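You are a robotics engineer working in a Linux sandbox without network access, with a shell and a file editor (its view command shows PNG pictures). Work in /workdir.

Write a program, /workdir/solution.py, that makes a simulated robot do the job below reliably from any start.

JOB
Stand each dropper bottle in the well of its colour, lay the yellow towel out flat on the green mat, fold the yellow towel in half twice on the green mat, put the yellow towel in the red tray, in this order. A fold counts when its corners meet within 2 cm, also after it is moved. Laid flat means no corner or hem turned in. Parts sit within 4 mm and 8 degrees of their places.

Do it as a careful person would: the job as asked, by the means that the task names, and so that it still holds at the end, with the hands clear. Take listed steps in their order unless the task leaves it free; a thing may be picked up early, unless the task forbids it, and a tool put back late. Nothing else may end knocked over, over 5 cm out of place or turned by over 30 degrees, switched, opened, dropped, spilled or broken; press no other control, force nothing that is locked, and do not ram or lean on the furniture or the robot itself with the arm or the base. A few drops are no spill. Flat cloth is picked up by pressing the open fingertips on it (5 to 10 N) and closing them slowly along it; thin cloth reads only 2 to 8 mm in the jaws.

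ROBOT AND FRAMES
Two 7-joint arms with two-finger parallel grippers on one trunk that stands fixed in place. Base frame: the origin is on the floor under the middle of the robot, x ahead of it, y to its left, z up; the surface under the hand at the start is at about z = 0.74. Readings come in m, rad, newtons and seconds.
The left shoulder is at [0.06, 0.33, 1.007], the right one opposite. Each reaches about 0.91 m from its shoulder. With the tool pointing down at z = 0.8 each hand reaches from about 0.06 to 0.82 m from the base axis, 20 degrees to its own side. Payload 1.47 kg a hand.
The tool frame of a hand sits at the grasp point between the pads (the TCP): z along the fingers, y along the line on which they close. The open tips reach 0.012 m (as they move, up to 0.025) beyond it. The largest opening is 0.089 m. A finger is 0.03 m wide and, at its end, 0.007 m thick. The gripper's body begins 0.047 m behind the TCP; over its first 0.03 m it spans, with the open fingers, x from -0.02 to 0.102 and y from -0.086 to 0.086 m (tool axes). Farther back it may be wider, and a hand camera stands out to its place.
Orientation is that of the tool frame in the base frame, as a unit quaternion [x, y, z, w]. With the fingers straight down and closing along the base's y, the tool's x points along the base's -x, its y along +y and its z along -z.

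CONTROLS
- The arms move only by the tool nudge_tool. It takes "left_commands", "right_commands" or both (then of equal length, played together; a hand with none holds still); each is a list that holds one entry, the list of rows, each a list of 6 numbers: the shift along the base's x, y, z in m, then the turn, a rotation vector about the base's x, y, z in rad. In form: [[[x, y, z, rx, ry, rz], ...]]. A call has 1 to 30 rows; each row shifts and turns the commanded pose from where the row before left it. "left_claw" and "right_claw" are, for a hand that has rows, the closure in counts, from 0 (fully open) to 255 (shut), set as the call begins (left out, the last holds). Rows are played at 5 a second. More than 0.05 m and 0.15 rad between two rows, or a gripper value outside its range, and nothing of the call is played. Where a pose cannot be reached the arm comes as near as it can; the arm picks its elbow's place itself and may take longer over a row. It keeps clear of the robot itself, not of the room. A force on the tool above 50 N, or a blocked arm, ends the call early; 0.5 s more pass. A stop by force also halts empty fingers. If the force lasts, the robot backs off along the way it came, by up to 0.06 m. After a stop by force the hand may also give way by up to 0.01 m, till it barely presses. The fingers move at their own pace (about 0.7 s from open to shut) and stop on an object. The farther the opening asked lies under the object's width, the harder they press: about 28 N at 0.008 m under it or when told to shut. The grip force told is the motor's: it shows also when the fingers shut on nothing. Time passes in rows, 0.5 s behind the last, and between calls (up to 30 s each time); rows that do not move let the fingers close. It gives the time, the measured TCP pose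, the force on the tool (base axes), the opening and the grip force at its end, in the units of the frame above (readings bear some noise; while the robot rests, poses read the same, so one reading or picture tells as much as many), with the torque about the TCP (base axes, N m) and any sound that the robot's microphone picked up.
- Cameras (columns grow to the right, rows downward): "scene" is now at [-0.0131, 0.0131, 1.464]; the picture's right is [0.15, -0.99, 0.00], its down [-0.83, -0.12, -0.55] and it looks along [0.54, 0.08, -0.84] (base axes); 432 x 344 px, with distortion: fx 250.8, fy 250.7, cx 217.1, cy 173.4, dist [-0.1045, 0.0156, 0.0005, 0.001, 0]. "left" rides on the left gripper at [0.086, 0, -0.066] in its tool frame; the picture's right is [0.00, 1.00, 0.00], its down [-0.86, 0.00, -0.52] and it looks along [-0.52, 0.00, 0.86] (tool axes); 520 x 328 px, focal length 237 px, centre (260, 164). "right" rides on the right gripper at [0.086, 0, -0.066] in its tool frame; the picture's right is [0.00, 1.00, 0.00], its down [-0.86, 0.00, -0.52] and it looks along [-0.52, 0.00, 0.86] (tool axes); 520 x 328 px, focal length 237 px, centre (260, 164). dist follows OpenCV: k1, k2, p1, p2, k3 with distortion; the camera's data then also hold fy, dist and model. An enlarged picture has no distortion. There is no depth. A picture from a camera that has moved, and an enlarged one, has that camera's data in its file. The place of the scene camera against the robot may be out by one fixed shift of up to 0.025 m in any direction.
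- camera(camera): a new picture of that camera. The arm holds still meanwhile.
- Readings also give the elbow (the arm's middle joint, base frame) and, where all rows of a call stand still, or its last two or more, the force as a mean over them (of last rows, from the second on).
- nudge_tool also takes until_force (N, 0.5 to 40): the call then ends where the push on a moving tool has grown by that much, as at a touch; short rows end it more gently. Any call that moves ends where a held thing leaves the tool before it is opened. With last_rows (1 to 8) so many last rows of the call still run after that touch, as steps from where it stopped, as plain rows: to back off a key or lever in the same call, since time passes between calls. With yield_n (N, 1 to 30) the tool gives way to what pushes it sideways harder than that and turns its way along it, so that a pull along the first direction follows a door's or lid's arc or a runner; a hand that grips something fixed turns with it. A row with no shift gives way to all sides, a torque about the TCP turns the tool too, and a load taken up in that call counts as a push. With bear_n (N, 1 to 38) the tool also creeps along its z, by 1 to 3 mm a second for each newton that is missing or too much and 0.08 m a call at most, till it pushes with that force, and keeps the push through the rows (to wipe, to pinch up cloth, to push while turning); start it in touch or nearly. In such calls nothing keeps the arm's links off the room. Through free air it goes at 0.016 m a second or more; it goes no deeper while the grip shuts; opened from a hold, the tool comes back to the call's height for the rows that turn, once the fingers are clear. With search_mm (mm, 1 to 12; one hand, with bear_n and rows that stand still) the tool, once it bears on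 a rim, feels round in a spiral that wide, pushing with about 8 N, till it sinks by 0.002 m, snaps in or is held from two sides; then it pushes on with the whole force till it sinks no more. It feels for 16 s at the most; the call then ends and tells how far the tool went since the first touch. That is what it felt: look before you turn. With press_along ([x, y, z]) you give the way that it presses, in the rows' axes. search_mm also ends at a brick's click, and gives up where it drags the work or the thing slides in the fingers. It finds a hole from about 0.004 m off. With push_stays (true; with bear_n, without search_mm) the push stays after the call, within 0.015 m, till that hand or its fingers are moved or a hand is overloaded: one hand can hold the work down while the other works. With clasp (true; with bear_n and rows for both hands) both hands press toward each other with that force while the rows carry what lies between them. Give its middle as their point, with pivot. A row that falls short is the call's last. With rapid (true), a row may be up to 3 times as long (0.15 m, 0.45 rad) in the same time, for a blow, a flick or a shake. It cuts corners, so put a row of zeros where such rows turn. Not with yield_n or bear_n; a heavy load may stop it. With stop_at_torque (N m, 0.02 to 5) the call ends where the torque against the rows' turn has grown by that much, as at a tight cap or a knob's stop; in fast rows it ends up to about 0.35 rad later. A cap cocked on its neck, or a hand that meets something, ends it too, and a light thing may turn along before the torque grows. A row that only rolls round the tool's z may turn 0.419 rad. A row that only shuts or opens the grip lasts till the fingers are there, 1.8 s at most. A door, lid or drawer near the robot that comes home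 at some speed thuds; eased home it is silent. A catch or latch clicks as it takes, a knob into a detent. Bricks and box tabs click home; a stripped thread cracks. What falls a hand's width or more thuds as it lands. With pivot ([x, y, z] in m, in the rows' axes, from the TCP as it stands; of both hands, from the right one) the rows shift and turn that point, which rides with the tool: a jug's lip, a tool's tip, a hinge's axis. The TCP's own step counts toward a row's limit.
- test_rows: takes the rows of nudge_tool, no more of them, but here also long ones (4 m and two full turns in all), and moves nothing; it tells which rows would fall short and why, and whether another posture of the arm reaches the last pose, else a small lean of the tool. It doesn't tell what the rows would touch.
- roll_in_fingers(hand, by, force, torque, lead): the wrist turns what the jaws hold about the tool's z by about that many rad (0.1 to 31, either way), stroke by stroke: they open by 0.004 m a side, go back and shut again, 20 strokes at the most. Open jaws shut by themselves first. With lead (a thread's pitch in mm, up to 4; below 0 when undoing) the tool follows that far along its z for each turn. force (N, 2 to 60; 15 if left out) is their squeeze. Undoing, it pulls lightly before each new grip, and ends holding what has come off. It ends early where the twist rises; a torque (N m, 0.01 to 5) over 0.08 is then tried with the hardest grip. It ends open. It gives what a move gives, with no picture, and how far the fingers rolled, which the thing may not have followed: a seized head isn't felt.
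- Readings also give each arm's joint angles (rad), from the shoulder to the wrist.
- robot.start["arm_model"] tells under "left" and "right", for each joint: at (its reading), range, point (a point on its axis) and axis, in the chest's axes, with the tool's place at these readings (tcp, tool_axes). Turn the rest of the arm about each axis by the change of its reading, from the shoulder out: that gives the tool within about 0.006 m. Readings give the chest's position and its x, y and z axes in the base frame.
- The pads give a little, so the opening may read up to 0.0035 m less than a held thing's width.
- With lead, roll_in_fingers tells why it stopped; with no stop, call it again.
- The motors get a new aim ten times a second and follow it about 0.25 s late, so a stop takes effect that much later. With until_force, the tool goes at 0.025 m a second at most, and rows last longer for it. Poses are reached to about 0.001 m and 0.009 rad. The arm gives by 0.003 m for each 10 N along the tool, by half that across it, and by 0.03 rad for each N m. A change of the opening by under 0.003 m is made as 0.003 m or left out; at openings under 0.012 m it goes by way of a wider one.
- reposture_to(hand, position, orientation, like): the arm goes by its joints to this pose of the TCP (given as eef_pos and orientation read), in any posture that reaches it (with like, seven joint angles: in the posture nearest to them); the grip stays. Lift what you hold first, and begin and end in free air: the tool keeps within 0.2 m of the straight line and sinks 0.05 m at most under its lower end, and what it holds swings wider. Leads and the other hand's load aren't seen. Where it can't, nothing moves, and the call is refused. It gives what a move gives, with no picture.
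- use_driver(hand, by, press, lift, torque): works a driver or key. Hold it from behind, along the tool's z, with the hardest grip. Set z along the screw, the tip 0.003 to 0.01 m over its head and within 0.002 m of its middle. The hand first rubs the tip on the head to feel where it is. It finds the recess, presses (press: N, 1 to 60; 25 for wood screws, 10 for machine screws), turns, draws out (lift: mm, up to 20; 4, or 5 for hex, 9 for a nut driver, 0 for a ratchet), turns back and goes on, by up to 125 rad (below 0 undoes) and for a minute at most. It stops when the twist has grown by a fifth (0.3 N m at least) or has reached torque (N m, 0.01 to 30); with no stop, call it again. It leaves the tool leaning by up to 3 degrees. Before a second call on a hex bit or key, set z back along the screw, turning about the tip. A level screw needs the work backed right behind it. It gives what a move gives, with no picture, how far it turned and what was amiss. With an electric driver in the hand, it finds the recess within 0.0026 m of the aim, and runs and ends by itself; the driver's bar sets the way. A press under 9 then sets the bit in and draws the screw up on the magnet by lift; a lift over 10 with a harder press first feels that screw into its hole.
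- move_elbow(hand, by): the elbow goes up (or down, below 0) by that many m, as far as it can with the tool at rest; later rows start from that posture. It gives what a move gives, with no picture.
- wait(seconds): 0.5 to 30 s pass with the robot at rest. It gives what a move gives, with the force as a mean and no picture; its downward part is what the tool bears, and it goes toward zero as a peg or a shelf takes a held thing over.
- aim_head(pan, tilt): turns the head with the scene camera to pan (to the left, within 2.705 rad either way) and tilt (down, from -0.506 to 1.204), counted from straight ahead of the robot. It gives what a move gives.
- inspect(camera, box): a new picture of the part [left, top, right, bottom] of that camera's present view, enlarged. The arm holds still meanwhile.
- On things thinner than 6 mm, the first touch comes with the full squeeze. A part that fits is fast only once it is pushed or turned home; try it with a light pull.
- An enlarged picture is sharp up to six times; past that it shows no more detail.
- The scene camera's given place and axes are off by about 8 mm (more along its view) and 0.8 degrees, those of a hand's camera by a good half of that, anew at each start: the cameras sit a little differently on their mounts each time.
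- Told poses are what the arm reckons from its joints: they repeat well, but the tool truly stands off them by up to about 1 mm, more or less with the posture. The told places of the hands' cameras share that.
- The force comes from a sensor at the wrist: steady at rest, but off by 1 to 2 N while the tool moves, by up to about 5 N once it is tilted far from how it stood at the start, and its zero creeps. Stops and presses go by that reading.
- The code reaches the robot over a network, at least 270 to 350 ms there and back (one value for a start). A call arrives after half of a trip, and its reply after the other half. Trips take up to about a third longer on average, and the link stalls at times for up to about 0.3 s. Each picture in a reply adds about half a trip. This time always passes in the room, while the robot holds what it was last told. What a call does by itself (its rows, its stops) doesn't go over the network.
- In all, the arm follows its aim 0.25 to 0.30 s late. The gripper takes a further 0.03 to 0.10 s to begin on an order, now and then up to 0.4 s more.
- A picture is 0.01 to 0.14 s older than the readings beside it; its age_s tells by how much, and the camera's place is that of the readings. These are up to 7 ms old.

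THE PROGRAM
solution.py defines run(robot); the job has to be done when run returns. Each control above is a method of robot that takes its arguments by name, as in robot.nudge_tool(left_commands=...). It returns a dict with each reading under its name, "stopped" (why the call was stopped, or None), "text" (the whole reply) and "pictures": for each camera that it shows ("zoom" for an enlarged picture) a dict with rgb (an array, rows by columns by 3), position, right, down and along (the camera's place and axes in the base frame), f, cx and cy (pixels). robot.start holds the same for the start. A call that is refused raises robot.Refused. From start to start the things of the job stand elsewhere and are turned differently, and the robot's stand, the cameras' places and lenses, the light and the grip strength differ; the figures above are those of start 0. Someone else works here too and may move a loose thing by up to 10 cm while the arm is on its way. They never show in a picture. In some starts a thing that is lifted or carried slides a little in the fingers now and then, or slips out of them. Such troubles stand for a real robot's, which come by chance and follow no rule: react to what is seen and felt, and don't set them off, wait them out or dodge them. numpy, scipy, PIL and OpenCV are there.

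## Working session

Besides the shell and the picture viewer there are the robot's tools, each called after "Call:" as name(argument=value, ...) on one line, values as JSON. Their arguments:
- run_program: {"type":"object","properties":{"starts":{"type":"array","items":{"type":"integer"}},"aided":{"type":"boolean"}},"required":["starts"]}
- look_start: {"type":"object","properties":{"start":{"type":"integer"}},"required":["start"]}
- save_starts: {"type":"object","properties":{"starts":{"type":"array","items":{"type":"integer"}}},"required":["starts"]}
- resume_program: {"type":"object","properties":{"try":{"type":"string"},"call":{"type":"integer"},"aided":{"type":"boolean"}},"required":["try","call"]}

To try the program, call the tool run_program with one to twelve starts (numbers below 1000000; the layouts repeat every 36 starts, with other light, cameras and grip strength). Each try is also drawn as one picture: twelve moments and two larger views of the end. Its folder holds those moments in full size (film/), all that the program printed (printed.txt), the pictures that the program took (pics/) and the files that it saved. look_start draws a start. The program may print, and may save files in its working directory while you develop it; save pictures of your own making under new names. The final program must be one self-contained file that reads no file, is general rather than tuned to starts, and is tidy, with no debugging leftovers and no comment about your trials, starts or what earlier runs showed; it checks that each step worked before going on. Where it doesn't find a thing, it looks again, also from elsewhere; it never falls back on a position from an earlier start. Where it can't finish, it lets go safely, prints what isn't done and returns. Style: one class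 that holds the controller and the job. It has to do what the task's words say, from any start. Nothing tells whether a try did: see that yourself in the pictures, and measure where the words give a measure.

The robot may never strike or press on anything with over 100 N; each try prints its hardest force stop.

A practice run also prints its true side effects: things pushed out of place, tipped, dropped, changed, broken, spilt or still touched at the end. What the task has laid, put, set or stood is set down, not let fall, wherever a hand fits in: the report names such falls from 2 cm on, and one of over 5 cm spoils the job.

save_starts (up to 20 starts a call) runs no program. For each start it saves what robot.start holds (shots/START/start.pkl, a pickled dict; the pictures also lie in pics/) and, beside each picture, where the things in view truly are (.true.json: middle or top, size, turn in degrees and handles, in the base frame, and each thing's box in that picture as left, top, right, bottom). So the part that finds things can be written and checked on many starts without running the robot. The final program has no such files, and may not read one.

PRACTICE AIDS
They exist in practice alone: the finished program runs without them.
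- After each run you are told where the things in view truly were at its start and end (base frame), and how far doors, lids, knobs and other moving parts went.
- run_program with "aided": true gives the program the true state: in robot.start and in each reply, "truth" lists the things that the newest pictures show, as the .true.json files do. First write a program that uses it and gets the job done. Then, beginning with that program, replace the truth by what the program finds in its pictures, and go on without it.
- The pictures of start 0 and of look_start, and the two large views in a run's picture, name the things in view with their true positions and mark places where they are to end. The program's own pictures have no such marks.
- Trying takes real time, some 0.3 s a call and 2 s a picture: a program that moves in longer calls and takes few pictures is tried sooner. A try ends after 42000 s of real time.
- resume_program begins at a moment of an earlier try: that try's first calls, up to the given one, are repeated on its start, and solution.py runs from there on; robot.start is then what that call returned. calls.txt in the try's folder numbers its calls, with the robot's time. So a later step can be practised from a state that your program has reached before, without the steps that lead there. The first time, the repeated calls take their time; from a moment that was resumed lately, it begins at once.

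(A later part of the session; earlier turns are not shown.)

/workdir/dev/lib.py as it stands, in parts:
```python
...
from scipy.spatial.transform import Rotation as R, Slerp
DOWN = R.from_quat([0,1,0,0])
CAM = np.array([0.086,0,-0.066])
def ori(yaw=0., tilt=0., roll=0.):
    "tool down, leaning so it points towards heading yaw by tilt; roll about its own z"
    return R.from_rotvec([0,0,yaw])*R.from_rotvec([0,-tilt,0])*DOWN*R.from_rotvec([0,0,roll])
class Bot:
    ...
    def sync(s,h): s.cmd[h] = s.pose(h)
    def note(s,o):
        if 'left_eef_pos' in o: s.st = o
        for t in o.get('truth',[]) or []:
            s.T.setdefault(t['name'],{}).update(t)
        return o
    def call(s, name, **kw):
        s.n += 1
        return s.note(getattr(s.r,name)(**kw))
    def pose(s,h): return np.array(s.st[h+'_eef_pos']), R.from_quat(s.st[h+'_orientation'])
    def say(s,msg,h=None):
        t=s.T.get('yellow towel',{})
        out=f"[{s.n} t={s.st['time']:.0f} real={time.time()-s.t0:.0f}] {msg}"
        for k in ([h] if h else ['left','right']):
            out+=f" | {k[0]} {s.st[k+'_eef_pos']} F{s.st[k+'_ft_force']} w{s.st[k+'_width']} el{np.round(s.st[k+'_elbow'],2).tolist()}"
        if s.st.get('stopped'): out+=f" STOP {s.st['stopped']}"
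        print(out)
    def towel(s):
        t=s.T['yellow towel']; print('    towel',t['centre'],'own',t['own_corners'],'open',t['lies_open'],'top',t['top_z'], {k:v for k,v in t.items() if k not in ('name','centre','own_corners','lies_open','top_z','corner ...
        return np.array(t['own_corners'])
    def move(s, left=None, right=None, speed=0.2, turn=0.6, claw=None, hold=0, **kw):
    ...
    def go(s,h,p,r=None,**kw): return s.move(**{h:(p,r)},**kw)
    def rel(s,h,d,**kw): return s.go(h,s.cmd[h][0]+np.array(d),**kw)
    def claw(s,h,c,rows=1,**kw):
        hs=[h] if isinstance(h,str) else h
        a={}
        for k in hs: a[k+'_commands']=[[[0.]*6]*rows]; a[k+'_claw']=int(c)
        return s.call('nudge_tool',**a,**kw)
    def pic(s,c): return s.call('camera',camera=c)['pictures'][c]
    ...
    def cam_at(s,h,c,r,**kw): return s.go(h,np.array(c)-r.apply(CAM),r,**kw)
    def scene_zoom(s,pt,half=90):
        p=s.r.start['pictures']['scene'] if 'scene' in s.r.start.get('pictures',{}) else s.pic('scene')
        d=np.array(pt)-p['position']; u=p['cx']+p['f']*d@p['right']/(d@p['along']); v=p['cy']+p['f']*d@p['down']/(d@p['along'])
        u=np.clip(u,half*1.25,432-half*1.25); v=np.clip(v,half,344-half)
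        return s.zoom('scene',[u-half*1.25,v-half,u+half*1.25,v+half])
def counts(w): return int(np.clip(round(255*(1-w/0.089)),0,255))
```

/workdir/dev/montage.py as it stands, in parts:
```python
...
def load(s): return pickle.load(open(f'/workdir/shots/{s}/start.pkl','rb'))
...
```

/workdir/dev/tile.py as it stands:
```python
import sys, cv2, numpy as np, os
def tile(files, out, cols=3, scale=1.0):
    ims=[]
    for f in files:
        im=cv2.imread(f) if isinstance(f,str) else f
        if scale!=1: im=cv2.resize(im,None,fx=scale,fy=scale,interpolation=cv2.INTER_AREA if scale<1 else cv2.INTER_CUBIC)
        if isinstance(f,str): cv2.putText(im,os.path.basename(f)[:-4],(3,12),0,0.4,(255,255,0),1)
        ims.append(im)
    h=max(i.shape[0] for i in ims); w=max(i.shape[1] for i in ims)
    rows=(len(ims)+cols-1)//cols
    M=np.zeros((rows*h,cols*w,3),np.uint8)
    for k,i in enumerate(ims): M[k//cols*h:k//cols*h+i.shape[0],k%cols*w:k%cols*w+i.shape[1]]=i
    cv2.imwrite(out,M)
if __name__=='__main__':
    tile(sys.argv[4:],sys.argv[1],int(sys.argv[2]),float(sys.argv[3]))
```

Call:
run_program(starts=[0,3,9,11], aided=true)

```text
start 0: the program ran to its end; ended at 26 s after 16 calls; force stops 0; side effects: none; picture: runs/004_start0/film.png
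truly, at the start (base frame, m): red dropper bottle middle [0.434, 0.471, 0.778], turned 129.0 degrees; orange dropper bottle middle [0.402, 0.359, 0.778], turned 118.0 degrees; yellow dropper bottle middle [0.45, 0.289, 0.778], turned -50.0 degrees; green dropper bottle middle [0.285, 0.342, 0.778], turned -100.0 degrees; teal dropper bottle middle [0.523, 0.469, 0.778], turned 25.0 degrees; blue dropper bottle middle [0.337, 0.426, 0.778], turned 87.0 degrees; purple dropper bottle middle [0.336, 0.343, 0.778], turned 2.0 degrees; pink dropper bottle middle [0.473, 0.356, 0.778], turned 156.0 degrees; brown dropper bottle middle [0.441, 0.404, 0.778], turned -90.0 degrees; black dropper bottle middle [0.363, 0.297, 0.778], turned -128.0 degrees; white dropper bottle middle [0.334, 0.503, 0.778], turned 18.0 degrees; yellow towel middle [0.359, -0.244, 0.759], its own corners [[0.313, -0.342, 0.742], [0.366, -0.305, 0.741], [0.362, -0.2, 0.741], [0.278, -0.277, 0.748]], 18% lying open; green mat top [0.46, 0.075, 0.742], turned -90.0 degrees; red tray top [0.7, -0.244, 0.744], turned -57.0 degrees; bottle stand middle [0.58, 0.35, 0.767], turned -90.0 degrees; red tray middle [0.7, -0.244, 0.754], turned -57.0 degrees
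truly, at the end (base frame, m): red dropper bottle middle [0.434, 0.471, 0.778], turned 129.0 degrees; orange dropper bottle middle [0.402, 0.359, 0.778], turned 118.0 degrees; yellow dropper bottle middle [0.45, 0.289, 0.778], turned -50.0 degrees; green dropper bottle middle [0.285, 0.342, 0.778], turned -100.0 degrees; teal dropper bottle middle [0.523, 0.469, 0.778], turned 25.0 degrees; blue dropper bottle middle [0.337, 0.426, 0.778], turned 87.0 degrees; purple dropper bottle middle [0.336, 0.343, 0.778], turned 2.0 degrees; pink dropper bottle middle [0.473, 0.356, 0.778], turned 156.0 degrees; brown dropper bottle middle [0.441, 0.404, 0.778], turned -90.0 degrees; black dropper bottle middle [0.363, 0.297, 0.778], turned -128.0 degrees; white dropper bottle middle [0.334, 0.503, 0.778], turned 18.0 degrees; yellow towel middle [0.469, 0.03, 0.758], its own corners [[0.504, -0.044, 0.743], [0.512, -0.029, 0.743], [0.399, 0.076, 0.752], [0.383, 0.084, 0.757]], 23% lying open; green mat top [0.46, 0.075, 0.742], turned -90.0 degrees; red tray top [0.7, -0.244, 0.744], turned -57.0 degrees; bottle stand middle [0.58, 0.35, 0.767], turned -90.0 degrees
3]
[4 t=8 real=56] touch | r [0.3591, -0.2435, 0.7678] F[0.5, -0.4, 2.2] w0.06 el[0.09, -0.32, 1.3] STOP stopped in row 5 (right hand): the force on the tool changed by as much as was asked; the commanded pose now lies on the row's line, as far along as the tool got
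t_elbow: [0.0941, -0.323, 1.3029]
right joints allow a turn about the tool's z of: [5.934, -0.175]
chest position: [-0.0003, 0.0, 1.0071]
chest axes: [[1.0, 0.0, 0.0001], [0.0, 1.0, 0.0], [-0.0001, 0.0, 1.0]]
head pan, tilt: [0.147, 0.99]
stopped in row 5 (right hand): the force on the tool changed by as much as was asked; the commanded pose now lies on the row's line, as far along as the tool got
[5 t=11 real=123] shut | r [0.3613, -0.2417, 0.7721] F[0.2, 1.5, 10.2] w0.011 el[0.09, -0.32, 1.3]
    towel [0.362, -0.246, 0.754] own [[0.337, -0.336, 0.741], [0.355, -0.303, 0.741], [0.358, -0.215, 0.741], [0.287, -0.248, 0.747]] open 0.17 top 0.81 {}
[7 t=14 real=189] up | r [0.3585, -0.245, 1.1489] F[0.5, -0.3, 0.1] w0.0076 el[-0.03, -0.37, 1.29]
    towel [0.365, -0.245, 1.086] own [[0.339, -0.296, 1.045], [0.354, -0.262, 0.928], [0.351, -0.251, 1.075], [0.288, -0.273, 1.12]] open 0.12 top 1.184 {}
[8 t=18 real=234] over mat | r [0.4591, 0.0237, 1.1482] F[0.1, -0.6, -0.4] w0.0076 el[0.16, -0.25, 1.28]
    towel [0.466, 0.025, 1.086] own [[0.441, -0.025, 1.043], [0.449, 0.015, 0.926], [0.45, 0.017, 1.075], [0.385, -0.003, 1.12]] open 0.12 top 1.184 {}
    towel [0.466, 0.024, 1.086] own [[0.44, -0.026, 1.044], [0.453, 0.006, 0.927], [0.45, 0.016, 1.075], [0.386, -0.003, 1.12]] open 0.13 top 1.184 {}
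[10 t=20 real=258] shaken | r [0.4578, 0.0238, 1.2214] F[0.2, -0.2, -0.1] w0.008 el[0.22, -0.18, 1.21]
    towel [0.464, 0.025, 1.159] own [[0.439, -0.027, 1.117], [0.447, 0.012, 1.0], [0.449, 0.017, 1.148], [0.383, -0.002, 1.193]] open 0.12 top 1.257 {}
    towel [0.465, 0.025, 1.158] own [[0.44, -0.025, 1.116], [0.452, 0.012, 0.999], [0.45, 0.017, 1.148], [0.384, -0.003, 1.192]] open 0.13 top 1.256 {}
[12 t=22 real=277] laid | r [0.4578, 0.0286, 1.2186] F[-0.2, -0.3, -0.3] w0.008 el[0.22, -0.19, 1.21]
    towel [0.464, 0.03, 1.156] own [[0.439, -0.019, 1.114], [0.449, 0.019, 0.997], [0.449, 0.022, 1.146], [0.384, 0.002, 1.19]] open 0.13 top 1.254 {}
[14 t=25 real=298] look | r [0.5214, 0.0739, 1.0124] F[0.4, -0.1, 0.7] w0.0889 el[0.27, -0.17, 1.14]
    towel [0.469, 0.03, 0.758] own [[0.504, -0.044, 0.743], [0.512, -0.029, 0.743], [0.399, 0.076, 0.752], [0.383, 0.084, 0.757]] open 0.23 top 0.803 {}

start 3: the program ran to its end; ended at 25 s after 16 calls; force stops 0; side effects: none; picture: runs/004_start3/film.png
truly, at the start (base frame, m): red dropper bottle middle [0.637, 0.43, 0.778], turned 75.0 degrees; orange dropper bottle middle [0.332, 0.297, 0.778], turned -13.0 degrees; yellow dropper bottle middle [0.333, 0.414, 0.778], turned -136.0 degrees; green dropper bottle middle [0.337, 0.246, 0.778], turned 53.0 degrees; teal dropper bottle middle [0.525, 0.245, 0.778], turned 69.0 degrees; blue dropper bottle middle [0.337, 0.358, 0.778], turned 118.0 degrees; purple dropper bottle middle [0.514, 0.328, 0.778], turned -27.0 degrees; pink dropper bottle middle [0.391, 0.246, 0.778], turned 159.0 degrees; brown dropper bottle middle [0.464, 0.357, 0.778], turned 56.0 degrees; black dropper bottle middle [0.465, 0.283, 0.778], turned -74.0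 degrees; white dropper bottle middle [0.466, 0.417, 0.778], turned -85.0 degrees; yellow towel middle [0.404, -0.219, 0.758], its own corners [[0.319, -0.287, 0.741], [0.387, -0.262, 0.741], [0.425, -0.241, 0.792], [0.327, -0.19, 0.755]], 19% lying open; green mat top [0.51, 0.025, 0.742], turned -90.0 degrees; red tray top [0.65, -0.285, 0.744], turned -90.0 degrees; bottle stand middle [0.63, 0.3, 0.767], turned -90.0 degrees
truly, at the end (base frame, m): red dropper bottle middle [0.637, 0.43, 0.778], turned 75.0 degrees; orange dropper bottle middle [0.332, 0.297, 0.778], turned -13.0 degrees; yellow dropper bottle middle [0.333, 0.414, 0.778], turned -136.0 degrees; green dropper bottle middle [0.337, 0.246, 0.778], turned 53.0 degrees; teal dropper bottle middle [0.525, 0.245, 0.778], turned 69.0 degrees; blue dropper bottle middle [0.337, 0.358, 0.778], turned 118.0 degrees; purple dropper bottle middle [0.514, 0.328, 0.778], turned -27.0 degrees; pink dropper bottle middle [0.391, 0.246, 0.778], turned 159.0 degrees; brown dropper bottle middle [0.464, 0.357, 0.778], turned 56.0 degrees; black dropper bottle middle [0.465, 0.283, 0.778], turned -74.0 degrees; white dropper bottle middle [0.466, 0.417, 0.778], turned -85.0 degrees; yellow towel middle [0.521, -0.016, 0.764], its own corners [[0.412, 0.005, 0.743], [0.59, -0.017, 0.743], [0.645, -0.007, 0.743], [0.403, -0.008, 0.774]], 18% lying open; green mat top [0.51, 0.025, 0.742], turned -90.0 degrees; red tray top [0.65, -0.285, 0.744], turned -90.0 degrees; bottle stand middle [0.63, 0.3, 0.767], turned -90.0 degrees; red tray middle [0.65, -0.285, 0.754], turned -90.0 degrees
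| r [0.4042, -0.2186, 0.7646] F[0.2, -0.1, 2.1] w0.06 el[0.13, -0.3, 1.29] STOP stopped in row 5 (right hand): the force on the tool changed by as much as was asked; the commanded pose now lies on the row's line, as far along as the tool got
59]
right_elbow: [0.1319, -0.302, 1.2942]
right joints allow a turn about the tool's z of: [6.283, -0.175]
chest position: [0.0, -0.0001, 1.007]
chest axes: [[1.0, 0.0, 0.0], [0.0, 1.0, 0.0], [0.0, 0.0, 1.0]]
head pan, tilt: [0.12, 0.948]
stopped in row 5 (right hand): the force on the tool changed by as much as was asked; the commanded pose now lies on the row's line, as far along as the tool got
[5 t=10 real=104] shut | r [0.4061, -0.217, 0.7703] F[-0.9, 0.0, 12.4] w0.0141 el[0.13, -0.3, 1.29]
    towel [0.402, -0.222, 0.756] own [[0.333, -0.29, 0.741], [0.386, -0.257, 0.741], [0.413, -0.244, 0.76], [0.337, -0.187, 0.748]] open 0.16 top 0.795 {}
[7 t=13 real=183] up | r [0.4036, -0.2187, 1.1489] F[0.6, 0.2, -0.8] w0.0097 el[0.02, -0.36, 1.3]
    towel [0.396, -0.224, 1.127] own [[0.324, -0.267, 1.089], [0.362, -0.246, 1.075], [0.402, -0.239, 1.139], [0.332, -0.201, 1.111]] open 0.13 top 1.171 {}
[8 t=16 real=228] over mat | r [0.5098, -0.025, 1.1495] F[0.3, -0.1, -0.3] w0.0097 el[0.18, -0.25, 1.27]
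    towel [0.503, -0.031, 1.128] own [[0.429, -0.074, 1.09], [0.468, -0.052, 1.075], [0.508, -0.045, 1.139], [0.438, -0.008, 1.112]] open 0.13 top 1.172 {}
    towel [0.503, -0.031, 1.128] own [[0.429, -0.074, 1.09], [0.468, -0.052, 1.075], [0.508, -0.045, 1.139], [0.438, -0.008, 1.112]] open 0.13 top 1.172 {}
[10 t=18 real=257] shaken | r [0.5095, -0.0252, 1.211] F[0.3, -0.2, -0.5] w0.0097 el[0.24, -0.21, 1.21]
    towel [0.502, -0.031, 1.189] own [[0.429, -0.075, 1.151], [0.468, -0.053, 1.137], [0.508, -0.045, 1.201], [0.438, -0.008, 1.173]] open 0.13 top 1.233 {}
    towel [0.502, -0.031, 1.189] own [[0.428, -0.074, 1.151], [0.467, -0.052, 1.136], [0.508, -0.045, 1.2], [0.437, -0.008, 1.173]] open 0.13 top 1.232 {}
[12 t=20 real=280] laid | r [0.5086, -0.015, 1.2058] F[-0.1, -0.4, -0.1] w0.0097 el[0.24, -0.21, 1.21]
    towel [0.501, -0.021, 1.184] own [[0.427, -0.064, 1.146], [0.467, -0.042, 1.132], [0.507, -0.035, 1.195], [0.437, 0.002, 1.168]] open 0.13 top 1.228 {}
[14 t=24 real=309] look | r [0.5527, 0.0136, 1.0633] F[0.1, 0.0, -0.2] w0.0887 el[0.28, -0.2, 1.16]
    towel [0.521, -0.016, 0.764] own [[0.412, 0.005, 0.743], [0.59, -0.017, 0.743], [0.645, -0.007, 0.743], [0.403, -0.008, 0.774]] open 0.18 top 0.807 {}

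start 9: the program ran to its end; ended at 24 s after 16 calls; force stops 0; side effects: none; picture: runs/004_start9/film.png
truly, at the start (base frame, m): red dropper bottle middle [0.508, 0.422, 0.778], turned 144.0 degrees; orange dropper bottle middle [0.407, 0.283, 0.778], turned -131.0 degrees; yellow dropper bottle middle [0.402, 0.343, 0.778], turned 130.0 degrees; green dropper bottle middle [0.331, 0.257, 0.778], turned 88.0 degrees; teal dropper bottle middle [0.466, 0.251, 0.778], turned -98.0 degrees; blue dropper bottle middle [0.395, 0.419, 0.778], turned 120.0 degrees; purple dropper bottle middle [0.327, 0.436, 0.778], turned -158.0 degrees; pink dropper bottle middle [0.515, 0.35, 0.778], turned -150.0 degrees; brown dropper bottle middle [0.527, 0.268, 0.778], turned -88.0 degrees; black dropper bottle middle [0.458, 0.404, 0.778], turned 12.0 degrees; white dropper bottle middle [0.674, 0.431, 0.778], turned 179.0 degrees; yellow towel middle [0.395, -0.234, 0.76], its own corners [[0.317, -0.318, 0.741], [0.381, -0.286, 0.741], [0.411, -0.199, 0.741], [0.303, -0.208, 0.781]], 20% lying open; green mat top [0.51, 0.025, 0.742], turned -90.0 degrees; red tray top [0.712, -0.293, 0.744], turned -88.0 degrees; bottle stand middle [0.63, 0.3, 0.767], turned -90.0 degrees; red tray middle [0.712, -0.293, 0.754], turned -88.0 degrees
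truly, at the end (base frame, m): red dropper bottle middle [0.508, 0.422, 0.778], turned 144.0 degrees; orange dropper bottle middle [0.407, 0.283, 0.778], turned -131.0 degrees; yellow dropper bottle middle [0.402, 0.343, 0.778], turned 130.0 degrees; green dropper bottle middle [0.331, 0.257, 0.778], turned 88.0 degrees; teal dropper bottle middle [0.466, 0.251, 0.778], turned -98.0 degrees; blue dropper bottle middle [0.395, 0.419, 0.778], turned 120.0 degrees; purple dropper bottle middle [0.327, 0.436, 0.778], turned -158.0 degrees; pink dropper bottle middle [0.515, 0.35, 0.778], turned -150.0 degrees; brown dropper bottle middle [0.527, 0.268, 0.778], turned -88.0 degrees; black dropper bottle middle [0.458, 0.404, 0.778], turned 12.0 degrees; white dropper bottle middle [0.674, 0.431, 0.778], turned 179.0 degrees; yellow towel middle [0.503, -0.004, 0.756], its own corners [[0.455, -0.14, 0.743], [0.529, -0.056, 0.743], [0.601, 0.102, 0.743], [0.43, 0.021, 0.75]], 30% lying open; green mat top [0.51, 0.025, 0.742], turned -90.0 degrees; red tray top [0.712, -0.293, 0.744], turned -88.0 degrees; bottle stand middle [0.63, 0.3, 0.767], turned -90.0 degrees
real=48] touch | r [0.3962, -0.2335, 0.7652] F[-0.3, 0.4, 3.1] w0.0599 el[0.13, -0.31, 1.3] STOP stopped in row 5 (right hand): the force on the tool changed by as much as was asked; the commanded pose now lies on the row's line, as far along as the tool got
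ight_elbow: [0.1259, -0.311, 1.2971]
right joints allow a turn about the tool's z of: [5.934, -0.175]
chest position: [-0.0001, -0.0001, 1.0071]
chest axes: [[1.0, 0.0, 0.0], [0.0, 1.0, 0.0], [0.0, 0.0, 1.0]]
head pan, tilt: [0.145, 0.96]
stopped in row 5 (right hand): the force on the tool changed by as much as was asked; the commanded pose now lies on the row's line, as far along as the tool got
[5 t=9 real=107] shut | r [0.3978, -0.2336, 0.7694] F[-0.9, -1.4, 11.5] w0.0088 el[0.12, -0.31, 1.3]
    towel [0.399, -0.237, 0.756] own [[0.343, -0.321, 0.741], [0.393, -0.264, 0.741], [0.415, -0.199, 0.741], [0.384, -0.204, 0.758]] open 0.16 top 0.791 {}
[7 t=12 real=180] up | r [0.3941, -0.2354, 1.15] F[-0.3, -0.1, -0.1] w0.0085 el[-0.0, -0.35, 1.3]
    towel [0.395, -0.239, 1.128] own [[0.351, -0.293, 1.077], [0.346, -0.258, 1.049], [0.409, -0.219, 1.118], [0.376, -0.205, 1.128]] open 0.14 top 1.171 {}
[8 t=15 real=225] over mat | r [0.5102, -0.0264, 1.1498] F[0.0, 0.1, -0.1] w0.0085 el[0.18, -0.26, 1.27]
    towel [0.511, -0.03, 1.127] own [[0.467, -0.087, 1.078], [0.463, -0.049, 1.049], [0.523, -0.003, 1.119], [0.492, 0.004, 1.128]] open 0.14 top 1.171 {}
    towel [0.511, -0.03, 1.127] own [[0.467, -0.087, 1.078], [0.464, -0.052, 1.049], [0.523, -0.004, 1.118], [0.492, 0.004, 1.128]] open 0.14 top 1.171 {}
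[10 t=18 real=256] shaken | r [0.5089, -0.0265, 1.2119] F[-0.1, 0.1, -0.1] w0.0085 el[0.24, -0.21, 1.21]
    towel [0.51, -0.03, 1.189] own [[0.466, -0.086, 1.139], [0.465, -0.055, 1.112], [0.522, -0.005, 1.18], [0.491, 0.004, 1.19]] open 0.14 top 1.233 {}
    towel [0.509, -0.03, 1.19] own [[0.466, -0.086, 1.14], [0.463, -0.053, 1.112], [0.522, -0.005, 1.181], [0.49, 0.004, 1.191]] open 0.14 top 1.233 {}
[12 t=19 real=276] laid | r [0.5072, -0.0159, 1.208] F[-0.3, 0.3, 0.0] w0.0085 el[0.24, -0.21, 1.21]
    towel [0.508, -0.02, 1.185] own [[0.462, -0.08, 1.137], [0.466, -0.052, 1.112], [0.52, 0.006, 1.177], [0.489, 0.015, 1.186]] open 0.14 top 1.229 {}
[14 t=23 real=305] look | r [0.5508, 0.0114, 1.0727] F[0.2, 0.0, 0.2] w0.0887 el[0.27, -0.2, 1.17]
    towel [0.503, -0.004, 0.756] own [[0.455, -0.14, 0.743], [0.529, -0.056, 0.743], [0.601, 0.102, 0.743], [0.43, 0.021, 0.75]] open 0.3 top 0.784 {}

start 11: the program ran to its end; ended at 25 s after 16 calls; force stops 0; side effects: none; picture: runs/004_start11/film.png
truly, at the start (base frame, m): red dropper bottle middle [0.473, 0.321, 0.778], turned -16.0 degrees; orange dropper bottle middle [0.663, 0.492, 0.778], turned 76.0 degrees; yellow dropper bottle middle [0.545, 0.416, 0.778], turned -14.0 degrees; green dropper bottle middle [0.403, 0.324, 0.778], turned -101.0 degrees; teal dropper bottle middle [0.386, 0.487, 0.778], turned -86.0 degrees; blue dropper bottle middle [0.444, 0.483, 0.778], turned 89.0 degrees; purple dropper bottle middle [0.544, 0.467, 0.778], turned 9.0 degrees; pink dropper bottle middle [0.539, 0.29, 0.778], turned 37.0 degrees; brown dropper bottle middle [0.522, 0.354, 0.778], turned 129.0 degrees; black dropper bottle middle [0.467, 0.406, 0.778], turned 160.0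 degrees; white dropper bottle middle [0.416, 0.367, 0.778], turned -3.0 degrees; yellow towel middle [0.439, -0.233, 0.758], its own corners [[0.396, -0.337, 0.741], [0.46, -0.301, 0.745], [0.441, -0.199, 0.741], [0.354, -0.272, 0.749]], 23% lying open; green mat top [0.56, 0.075, 0.742], turned -90.0 degrees; red tray top [0.735, -0.246, 0.744], turned -75.0 degrees; bottle stand middle [0.68, 0.35, 0.767], turned -90.0 degrees; red tray middle [0.735, -0.246, 0.754], turned -75.0 degrees
truly, at the end (base frame, m): red dropper bottle middle [0.473, 0.321, 0.778], turned -16.0 degrees; orange dropper bottle middle [0.663, 0.492, 0.778], turned 76.0 degrees; yellow dropper bottle middle [0.545, 0.416, 0.778], turned -14.0 degrees; green dropper bottle middle [0.403, 0.324, 0.778], turned -101.0 degrees; teal dropper bottle middle [0.386, 0.487, 0.778], turned -86.0 degrees; blue dropper bottle middle [0.444, 0.483, 0.778], turned 89.0 degrees; purple dropper bottle middle [0.544, 0.467, 0.778], turned 9.0 degrees; pink dropper bottle middle [0.539, 0.29, 0.778], turned 37.0 degrees; brown dropper bottle middle [0.522, 0.354, 0.778], turned 129.0 degrees; black dropper bottle middle [0.467, 0.406, 0.778], turned 160.0 degrees; white dropper bottle middle [0.416, 0.367, 0.778], turned -3.0 degrees; yellow towel middle [0.555, 0.018, 0.756], its own corners [[0.55, -0.092, 0.749], [0.585, 0.032, 0.745], [0.561, 0.001, 0.743], [0.42, -0.001, 0.743]], 28% lying open; green mat top [0.56, 0.075, 0.742], turned -90.0 degrees; red tray top [0.735, -0.246, 0.744], turned -75.0 degrees; bottle stand middle [0.68, 0.35, 0.767], turned -90.0 degrees
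]
[4 t=6 real=46] touch | r [0.4394, -0.2334, 0.7687] F[-0.2, 0.0, 0.6] w0.0601 el[0.15, -0.3, 1.29] STOP stopped in row 4 (right hand): the force on the tool changed by as much as was asked; the commanded pose now lies on the row's line, as far along as the tool got
right_elbow: [0.1519, -0.303, 1.2892]
right joints allow a turn about the tool's z of: [6.283, -0.175]
chest position: [0.0001, -0.0001, 1.0071]
chest axes: [[1.0, 0.0, 0.0], [0.0, 1.0, 0.0], [0.0, 0.0, 1.0]]
head pan, tilt: [0.169, 0.93]
stopped in row 4 (right hand): the force on the tool changed by as much as was asked; the commanded pose now lies on the row's line, as far along as the tool got
[5 t=9 real=100] shut | r [0.4397, -0.2323, 0.7711] F[-0.7, 1.0, 4.6] w0.0057 el[0.15, -0.3, 1.29]
    towel [0.441, -0.232, 0.753] own [[0.427, -0.316, 0.752], [0.463, -0.285, 0.741], [0.442, -0.219, 0.741], [0.345, -0.204, 0.741]] open 0.2 top 0.784 {}
[7 t=13 real=173] up | r [0.4386, -0.2336, 1.1491] F[-0.1, -0.4, -0.9] w0.0057 el[0.04, -0.34, 1.3]
    towel [0.444, -0.23, 1.091] own [[0.424, -0.275, 1.044], [0.449, -0.225, 0.981], [0.481, -0.197, 0.981], [0.351, -0.234, 1.096]] open 0.17 top 1.156 {}
[8 t=16 real=214] over mat | r [0.551, 0.0059, 1.1504] F[-0.6, -0.1, -0.2] w0.0057 el[0.26, -0.2, 1.19]
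    towel [0.562, 0.006, 1.086] own [[0.532, -0.038, 1.043], [0.59, 0.02, 0.953], [0.595, 0.036, 0.976], [0.466, 0.003, 1.095]] open 0.16 top 1.158 {}
    towel [0.562, 0.006, 1.086] own [[0.532, -0.038, 1.042], [0.592, 0.018, 0.952], [0.594, 0.034, 0.976], [0.466, 0.003, 1.095]] open 0.16 top 1.157 {}
[10 t=19 real=246] shaken | r [0.5502, 0.0065, 1.1495] F[-0.1, -0.4, -0.2] w0.0057 el[0.25, -0.2, 1.2]
    towel [0.561, 0.007, 1.085] own [[0.532, -0.035, 1.042], [0.591, 0.02, 0.952], [0.593, 0.038, 0.976], [0.465, 0.004, 1.095]] open 0.16 top 1.157 {}
    towel [0.561, 0.007, 1.085] own [[0.531, -0.036, 1.042], [0.591, 0.019, 0.952], [0.593, 0.037, 0.976], [0.465, 0.004, 1.095]] open 0.16 top 1.157 {}
[12 t=21 real=268] laid | r [0.5502, 0.0126, 1.1476] F[-0.9, -0.2, 0.3] w0.0057 el[0.26, -0.2, 1.19]
    towel [0.561, 0.013, 1.083] own [[0.531, -0.031, 1.04], [0.594, 0.022, 0.949], [0.596, 0.041, 0.974], [0.465, 0.01, 1.092]] open 0.16 top 1.155 {}
[14 t=24 real=287] look | r [0.5518, 0.014, 1.1425] F[0.2, -0.3, 0.2] w0.0884 el[0.26, -0.19, 1.18]
    towel [0.555, 0.018, 0.756] own [[0.55, -0.092, 0.749], [0.585, 0.032, 0.745], [0.561, 0.001, 0.743], [0.42, -0.001, 0.743]] open 0.28 top 0.796 {}
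```

```bash
cd /workdir; ls runs
```

```text
003_start0
004_start0
004_start11
004_start3
004_start9
```

```bash
cd /workdir
ls runs/004_start0/pics | grep png; cat runs/004_start0/calls.txt; python3 dev/tile.py dev/v.png 4 0.8 $(for s in 0 3 11; do ls runs/004_start$s/pics/*.png | grep -v 000_ | sed -n '2,5p'; done)
```

```text
000_left.png
000_right.png
000_scene.png
002_right.png
008_right.png
012_zoom.png
014_zoom.png
019_right.png
020_zoom.png
1 2.9 s nudge_tool
2 3.2 s camera
3 5.6 s nudge_tool
4 8.1 s nudge_tool
5 11.0 s nudge_tool
6 11.3 s camera
7 14.3 s nudge_tool
8 17.9 s nudge_tool
9 18.2 s inspect
10 19.9 s nudge_tool
11 20.2 s inspect
12 21.6 s nudge_tool
13 23.2 s nudge_tool
14 25.3 s nudge_tool
15 25.6 s camera
16 26.1 s inspect
```

View /workdir/dev/v.png

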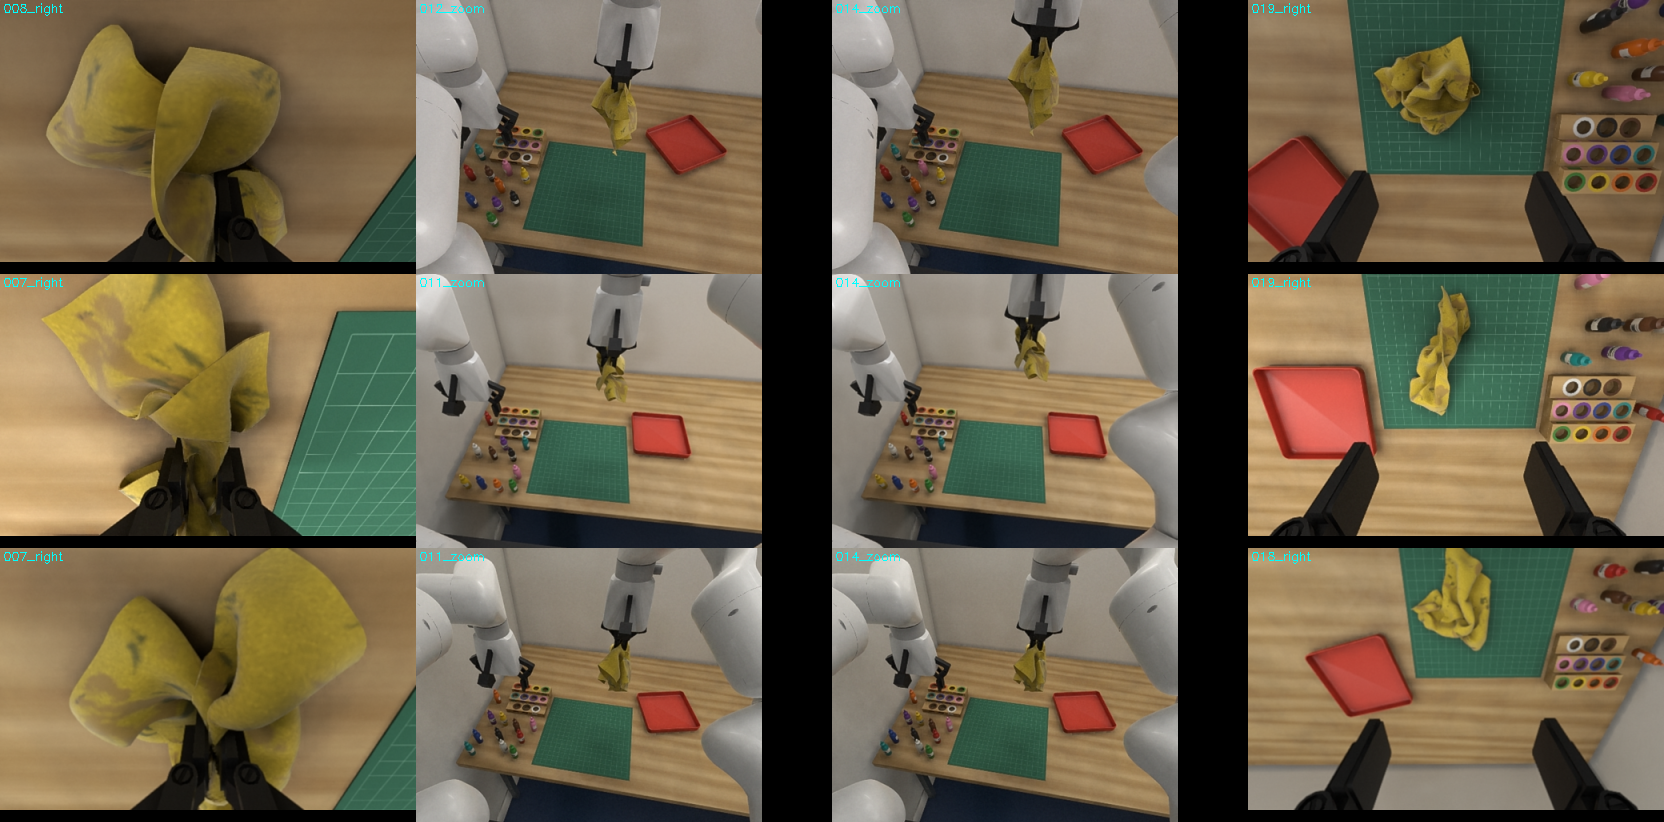

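```bash
cd /workdir; python3 - <<'E'
import re,pickle
s=open('dev/lib.py').read()
s=s.replace("DOWN = R.from_quat([0,1,0,0])","DOWN = R.from_quat([1,0,0,0])")
s=s.replace("""        return s.note(getattr(s.r,name)(**kw))
""","""        o=s.note(getattr(s.r,name)(**kw))
        extra=[l for l in o['text'].split('\\n') if not l.startswith(('time:','left_','right_','chest','head pan','left joints','right joints','taken'))]
        if extra and name!='inspect': s.log(f"   ({s.n} {name}) "+' / '.join(extra))
        return o
    def log(s,m):
        with open('log.txt','a') as f: f.write(m+'\\n')
    def flip(s,L,Rr):
        "both hands to camera-outward orientation"
        s.move(left=(L,None),right=(Rr,None))
        rl=[[0,0,0,0,0,-np.pi/8]]*8; rr=[[0,0,0,0,0,np.pi/8]]*8
        for h,rows in (('left',rl),('right',rr)):
            rows[:]=[[0,0,0,0,0,np.sign(s.st[h+'_joint angles'][6])*s.SG[h]*np.pi/8]]*8
        s.call('nudge_tool',left_commands=[rl],right_commands=[rr])
        s.sync('left'); s.sync('right')
    SG={'left':-1,'right':1}
""")
s=s.replace("        print(out)\n","        s.log(out)\n")
s=s.replace("""print('    towel',t['centre'],'own',t['own_corners'],'open',t['lies_open'],'top',t['top_z'], {k:v for k,v in t.items() if k not in ('name','centre','own_corners','lies_open','top_z','corners','box')})""",
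 """s.log(f"    towel own {t['own_corners']} open {t['lies_open']} top {t['top_z']} "+str({k:v for k,v in t.items() if k not in ('name','centre','own_corners','lies_open','top_z','corners','box')} or ''))""")
s=s.replace("""el{np.round(s.st[k+'_elbow'],2).tolist()}\"""","""el{np.round(s.st[k+'_elbow'],2).tolist()} j7={s.st[k+'_joint angles'][6]:.1f}\"""")
s=s.replace("""out+=f" STOP {s.st['stopped']}\"""","""out+=" STOP\"""")
tab={}
for k in range(36):
    d=pickle.load(open(f'shots/{k}/start.pkl','rb')); tab[k]=d['left_eef_pos'][:2]
s+=f"STARTS={tab}\ndef which(robot): return min(STARTS,key=lambda k:np.abs(np.array(STARTS[k])-robot.start['left_eef_pos'][:2]).sum())\n"
open('dev/lib.py','w').write(s)
for k in range(36):
    d=pickle.load(open(f'shots/{k}/start.pkl','rb')); print(k,d['left_joint angles'],d['right_joint angles'])
    if k>9: break
E
cat > dev/e2.py <<'E'
def ext(w): return 0.025-0.013*(w/0.089)**2
def pinch(b,h,pt,yaw,w=0.04,z0=0.741,force=7,tag=''):
    "closing axis is at yaw+90deg"
    r=ori(yaw)
    b.go(h,[pt[0],pt[1],0.86],r,claw=counts(w))
    b.go(h,[pt[0],pt[1],z0+ext(w)+0.012]); b.pic(h)
    b.go(h,[pt[0],pt[1],z0+ext(w)-0.01],until_force=3,speed=0.03); b.say('touch'+tag,h)
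    b.claw(h,counts(w),rows=3,bear_n=force); b.say('bear',h)
    b.claw(h,255,rows=6,bear_n=force); b.sync(h); b.say('shut',h); b.towel(); b.pic(h)
def wrap(a,c=0): return (a-c+np.pi/2)%np.pi-np.pi/2+c
def run(robot):
    b=Bot(robot); k=which(robot)
    mat=np.array(b.T['green mat']['top']); c=b.towel(); tw=np.array(b.T['yellow towel']['centre'])
    b.flip([0.42,0.25,1.05],[0.42,-0.25,1.05]); b.say('flipped')
    if k in (18,5):
        h='right'
        for cc in (0,40,80,120,150,170,190,210,230,245,255):
            b.claw(h,cc); b.log(f"{cc} {b.st['right_width']}")
        for p,t,y in (([0.3,0.18,0.85],0,0),([0.56,0.18,0.85],0,0),([0.56,0.18,0.85],0.7,0),([0.86,0.18,0.85],0.8,0),([0.82,0.18,1.08],1.3,0),([0.6,0.18,1.2],0.5,0),([0.5,0.18,1.2],0,0),([0.5,0.25,1.0],0.54,0)):
            b.move(left=(p,ori(y,t)),right=([p[0],-p[1]+0.05,p[2]],ori(-y,t))); b.say(f'{p} {t}')
        b.go('right',[0.35,-0.4,1.0],ori())
        for p,t,y in (([0.5,0.0,0.9],0,0),([0.5,-0.12,0.9],0,0),([0.5,-0.12,0.9],0.5,-1.0),([0.3,0.3,0.9],0,0),([0.22,0.3,0.9],0,0),([0.22,0.36,0.9],0,-1.57),([0.6,0.36,0.9],0,-1.57),([0.8,0.3,0.9],0.54,0),([0.87,0.3,0.88],0.6,0)):
            b.go('left',p,ori(y,t)); b.say(f'{p} {t} {y}','left')
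        b.go('left',[0.5,0.3,1.0],ori(0.0,0.54)); b.pic('left')
        b.go('left',[0.5,0.3,1.0],ori(1.0,0.9)); b.pic('left'); b.say('towards wall','left')
        b.go('left',[0.5,0.40,1.0],ori(1.57,1.3),claw=255); b.say('towards wall','left'); b.pic('left')
        b.go('left',[0.5,0.70,1.0],until_force=3,speed=0.03); b.say('wall','left'); b.log(str(b.st['left_orientation']))
        b.rel('left',[0,-0.08,0])
        for w in (0.089,0.06,0.04,0.025,0.0):
            b.go('right',[0.55,-0.05,0.785],ori(),claw=counts(w))
            b.go('right',[0.55,-0.05,0.74],until_force=2,speed=0.01); b.say(f'tip {w}','right')
            b.claw('right',counts(w),rows=3); b.say('rest','right')
            b.claw('right',counts(w),rows=8,bear_n=7); b.say('bear','right'); b.sync('right')
            b.claw('right',counts(w),rows=3); b.say('rest','right')
        return
    d=c[0,:2]-tw[:2]; d/=np.linalg.norm(d)
    inset={0:0.012,3:0.03,9:0.02,11:0.02}[k]
    a=np.arctan2(d[1],d[0])
    yaw=wrap(a+np.pi/2) if k!=11 else wrap(a)
    pinch(b,'right',c[0,:2]-d*inset,yaw)
    p=b.cmd['right'][0]
    b.go('right',[p[0],p[1],0.95]); b.say('lift','right'); b.pic('right')
    b.move(right=([mat[0],mat[1]-0.02,1.2],ori()),left=([mat[0]-0.1,0.33,1.0],ori(-1.2,1.3))); b.say('hang'); b.towel()
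    b.pic('left'); b.scene_zoom([mat[0],mat[1],0.95],130)
    b.go('left',[0.35,0.36,1.1],ori(0,0.3))
    b.move(right=[([mat[0],mat[1]+0.14,1.17],None),([mat[0],mat[1]-0.22,0.775],None)]); b.say('laid'); b.towel()
    b.claw('right',counts(0.05)); b.rel('right',[0,0,0.05]); b.towel()
    b.cam_at('right',[mat[0],mat[1],1.08],ori(0,0.54),claw=0); b.say('look','right')
    b.pic('right'); b.towel()
E
cat dev/lib.py dev/e2.py > solution.py
```

```text
0 [-1.058, -0.34, 0.665, 1.948, 0.208, 1.47, 2.698] [0.511, -0.016, 0.068, 1.838, 0.002, 1.319, -2.562]
1 [0.267, -0.518, -0.052, 2.164, -0.026, 1.496, -2.918] [0.853, -0.307, -0.199, 2.075, -0.061, 1.368, -2.464]
2 [1.258, 1.159, -1.988, 1.958, 1.023, 1.765, 2.299] [0.45, -0.068, 0.091, 1.887, 0.007, 1.321, -2.602]
3 [0.267, -0.508, -0.042, 2.238, -0.021, 1.412, -2.908] [0.627, -0.162, 0.073, 1.922, 0.012, 1.382, -2.447]
4 [-1.059, -0.677, 0.759, 2.232, 0.452, 1.449, 2.66] [0.524, 0.01, 0.068, 1.908, -0.002, 1.225, -2.55]
5 [0.321, -0.384, -0.195, 2.162, -0.075, 1.356, -2.986] [0.654, -0.113, 0.075, 1.812, 0.009, 1.443, -2.414]
6 [0.92, -0.634, -0.503, 2.143, -0.29, 1.569, -2.641] [0.548, 0.031, 0.065, 1.787, -0.002, 1.323, -2.529]
7 [0.956, -0.396, -0.73, 2.243, -0.278, 1.215, -2.777] [0.712, -0.22, -0.037, 2.025, -0.009, 1.337, -2.464]
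8 [1.332, 1.117, -2.108, 1.957, 0.927, 1.838, 2.299] [1.456, -0.316, -0.866, 1.997, -0.244, 1.361, -2.475]
9 [-0.988, -0.578, 0.782, 2.135, 0.403, 1.45, 2.798] [0.415, 0.044, 0.206, 1.826, -0.009, 1.271, -2.517]
10 [0.635, -0.216, -0.412, 2.128, -0.091, 1.215, -2.876] [0.054, 0.182, 0.438, 1.768, -0.08, 1.208, -2.625]
```

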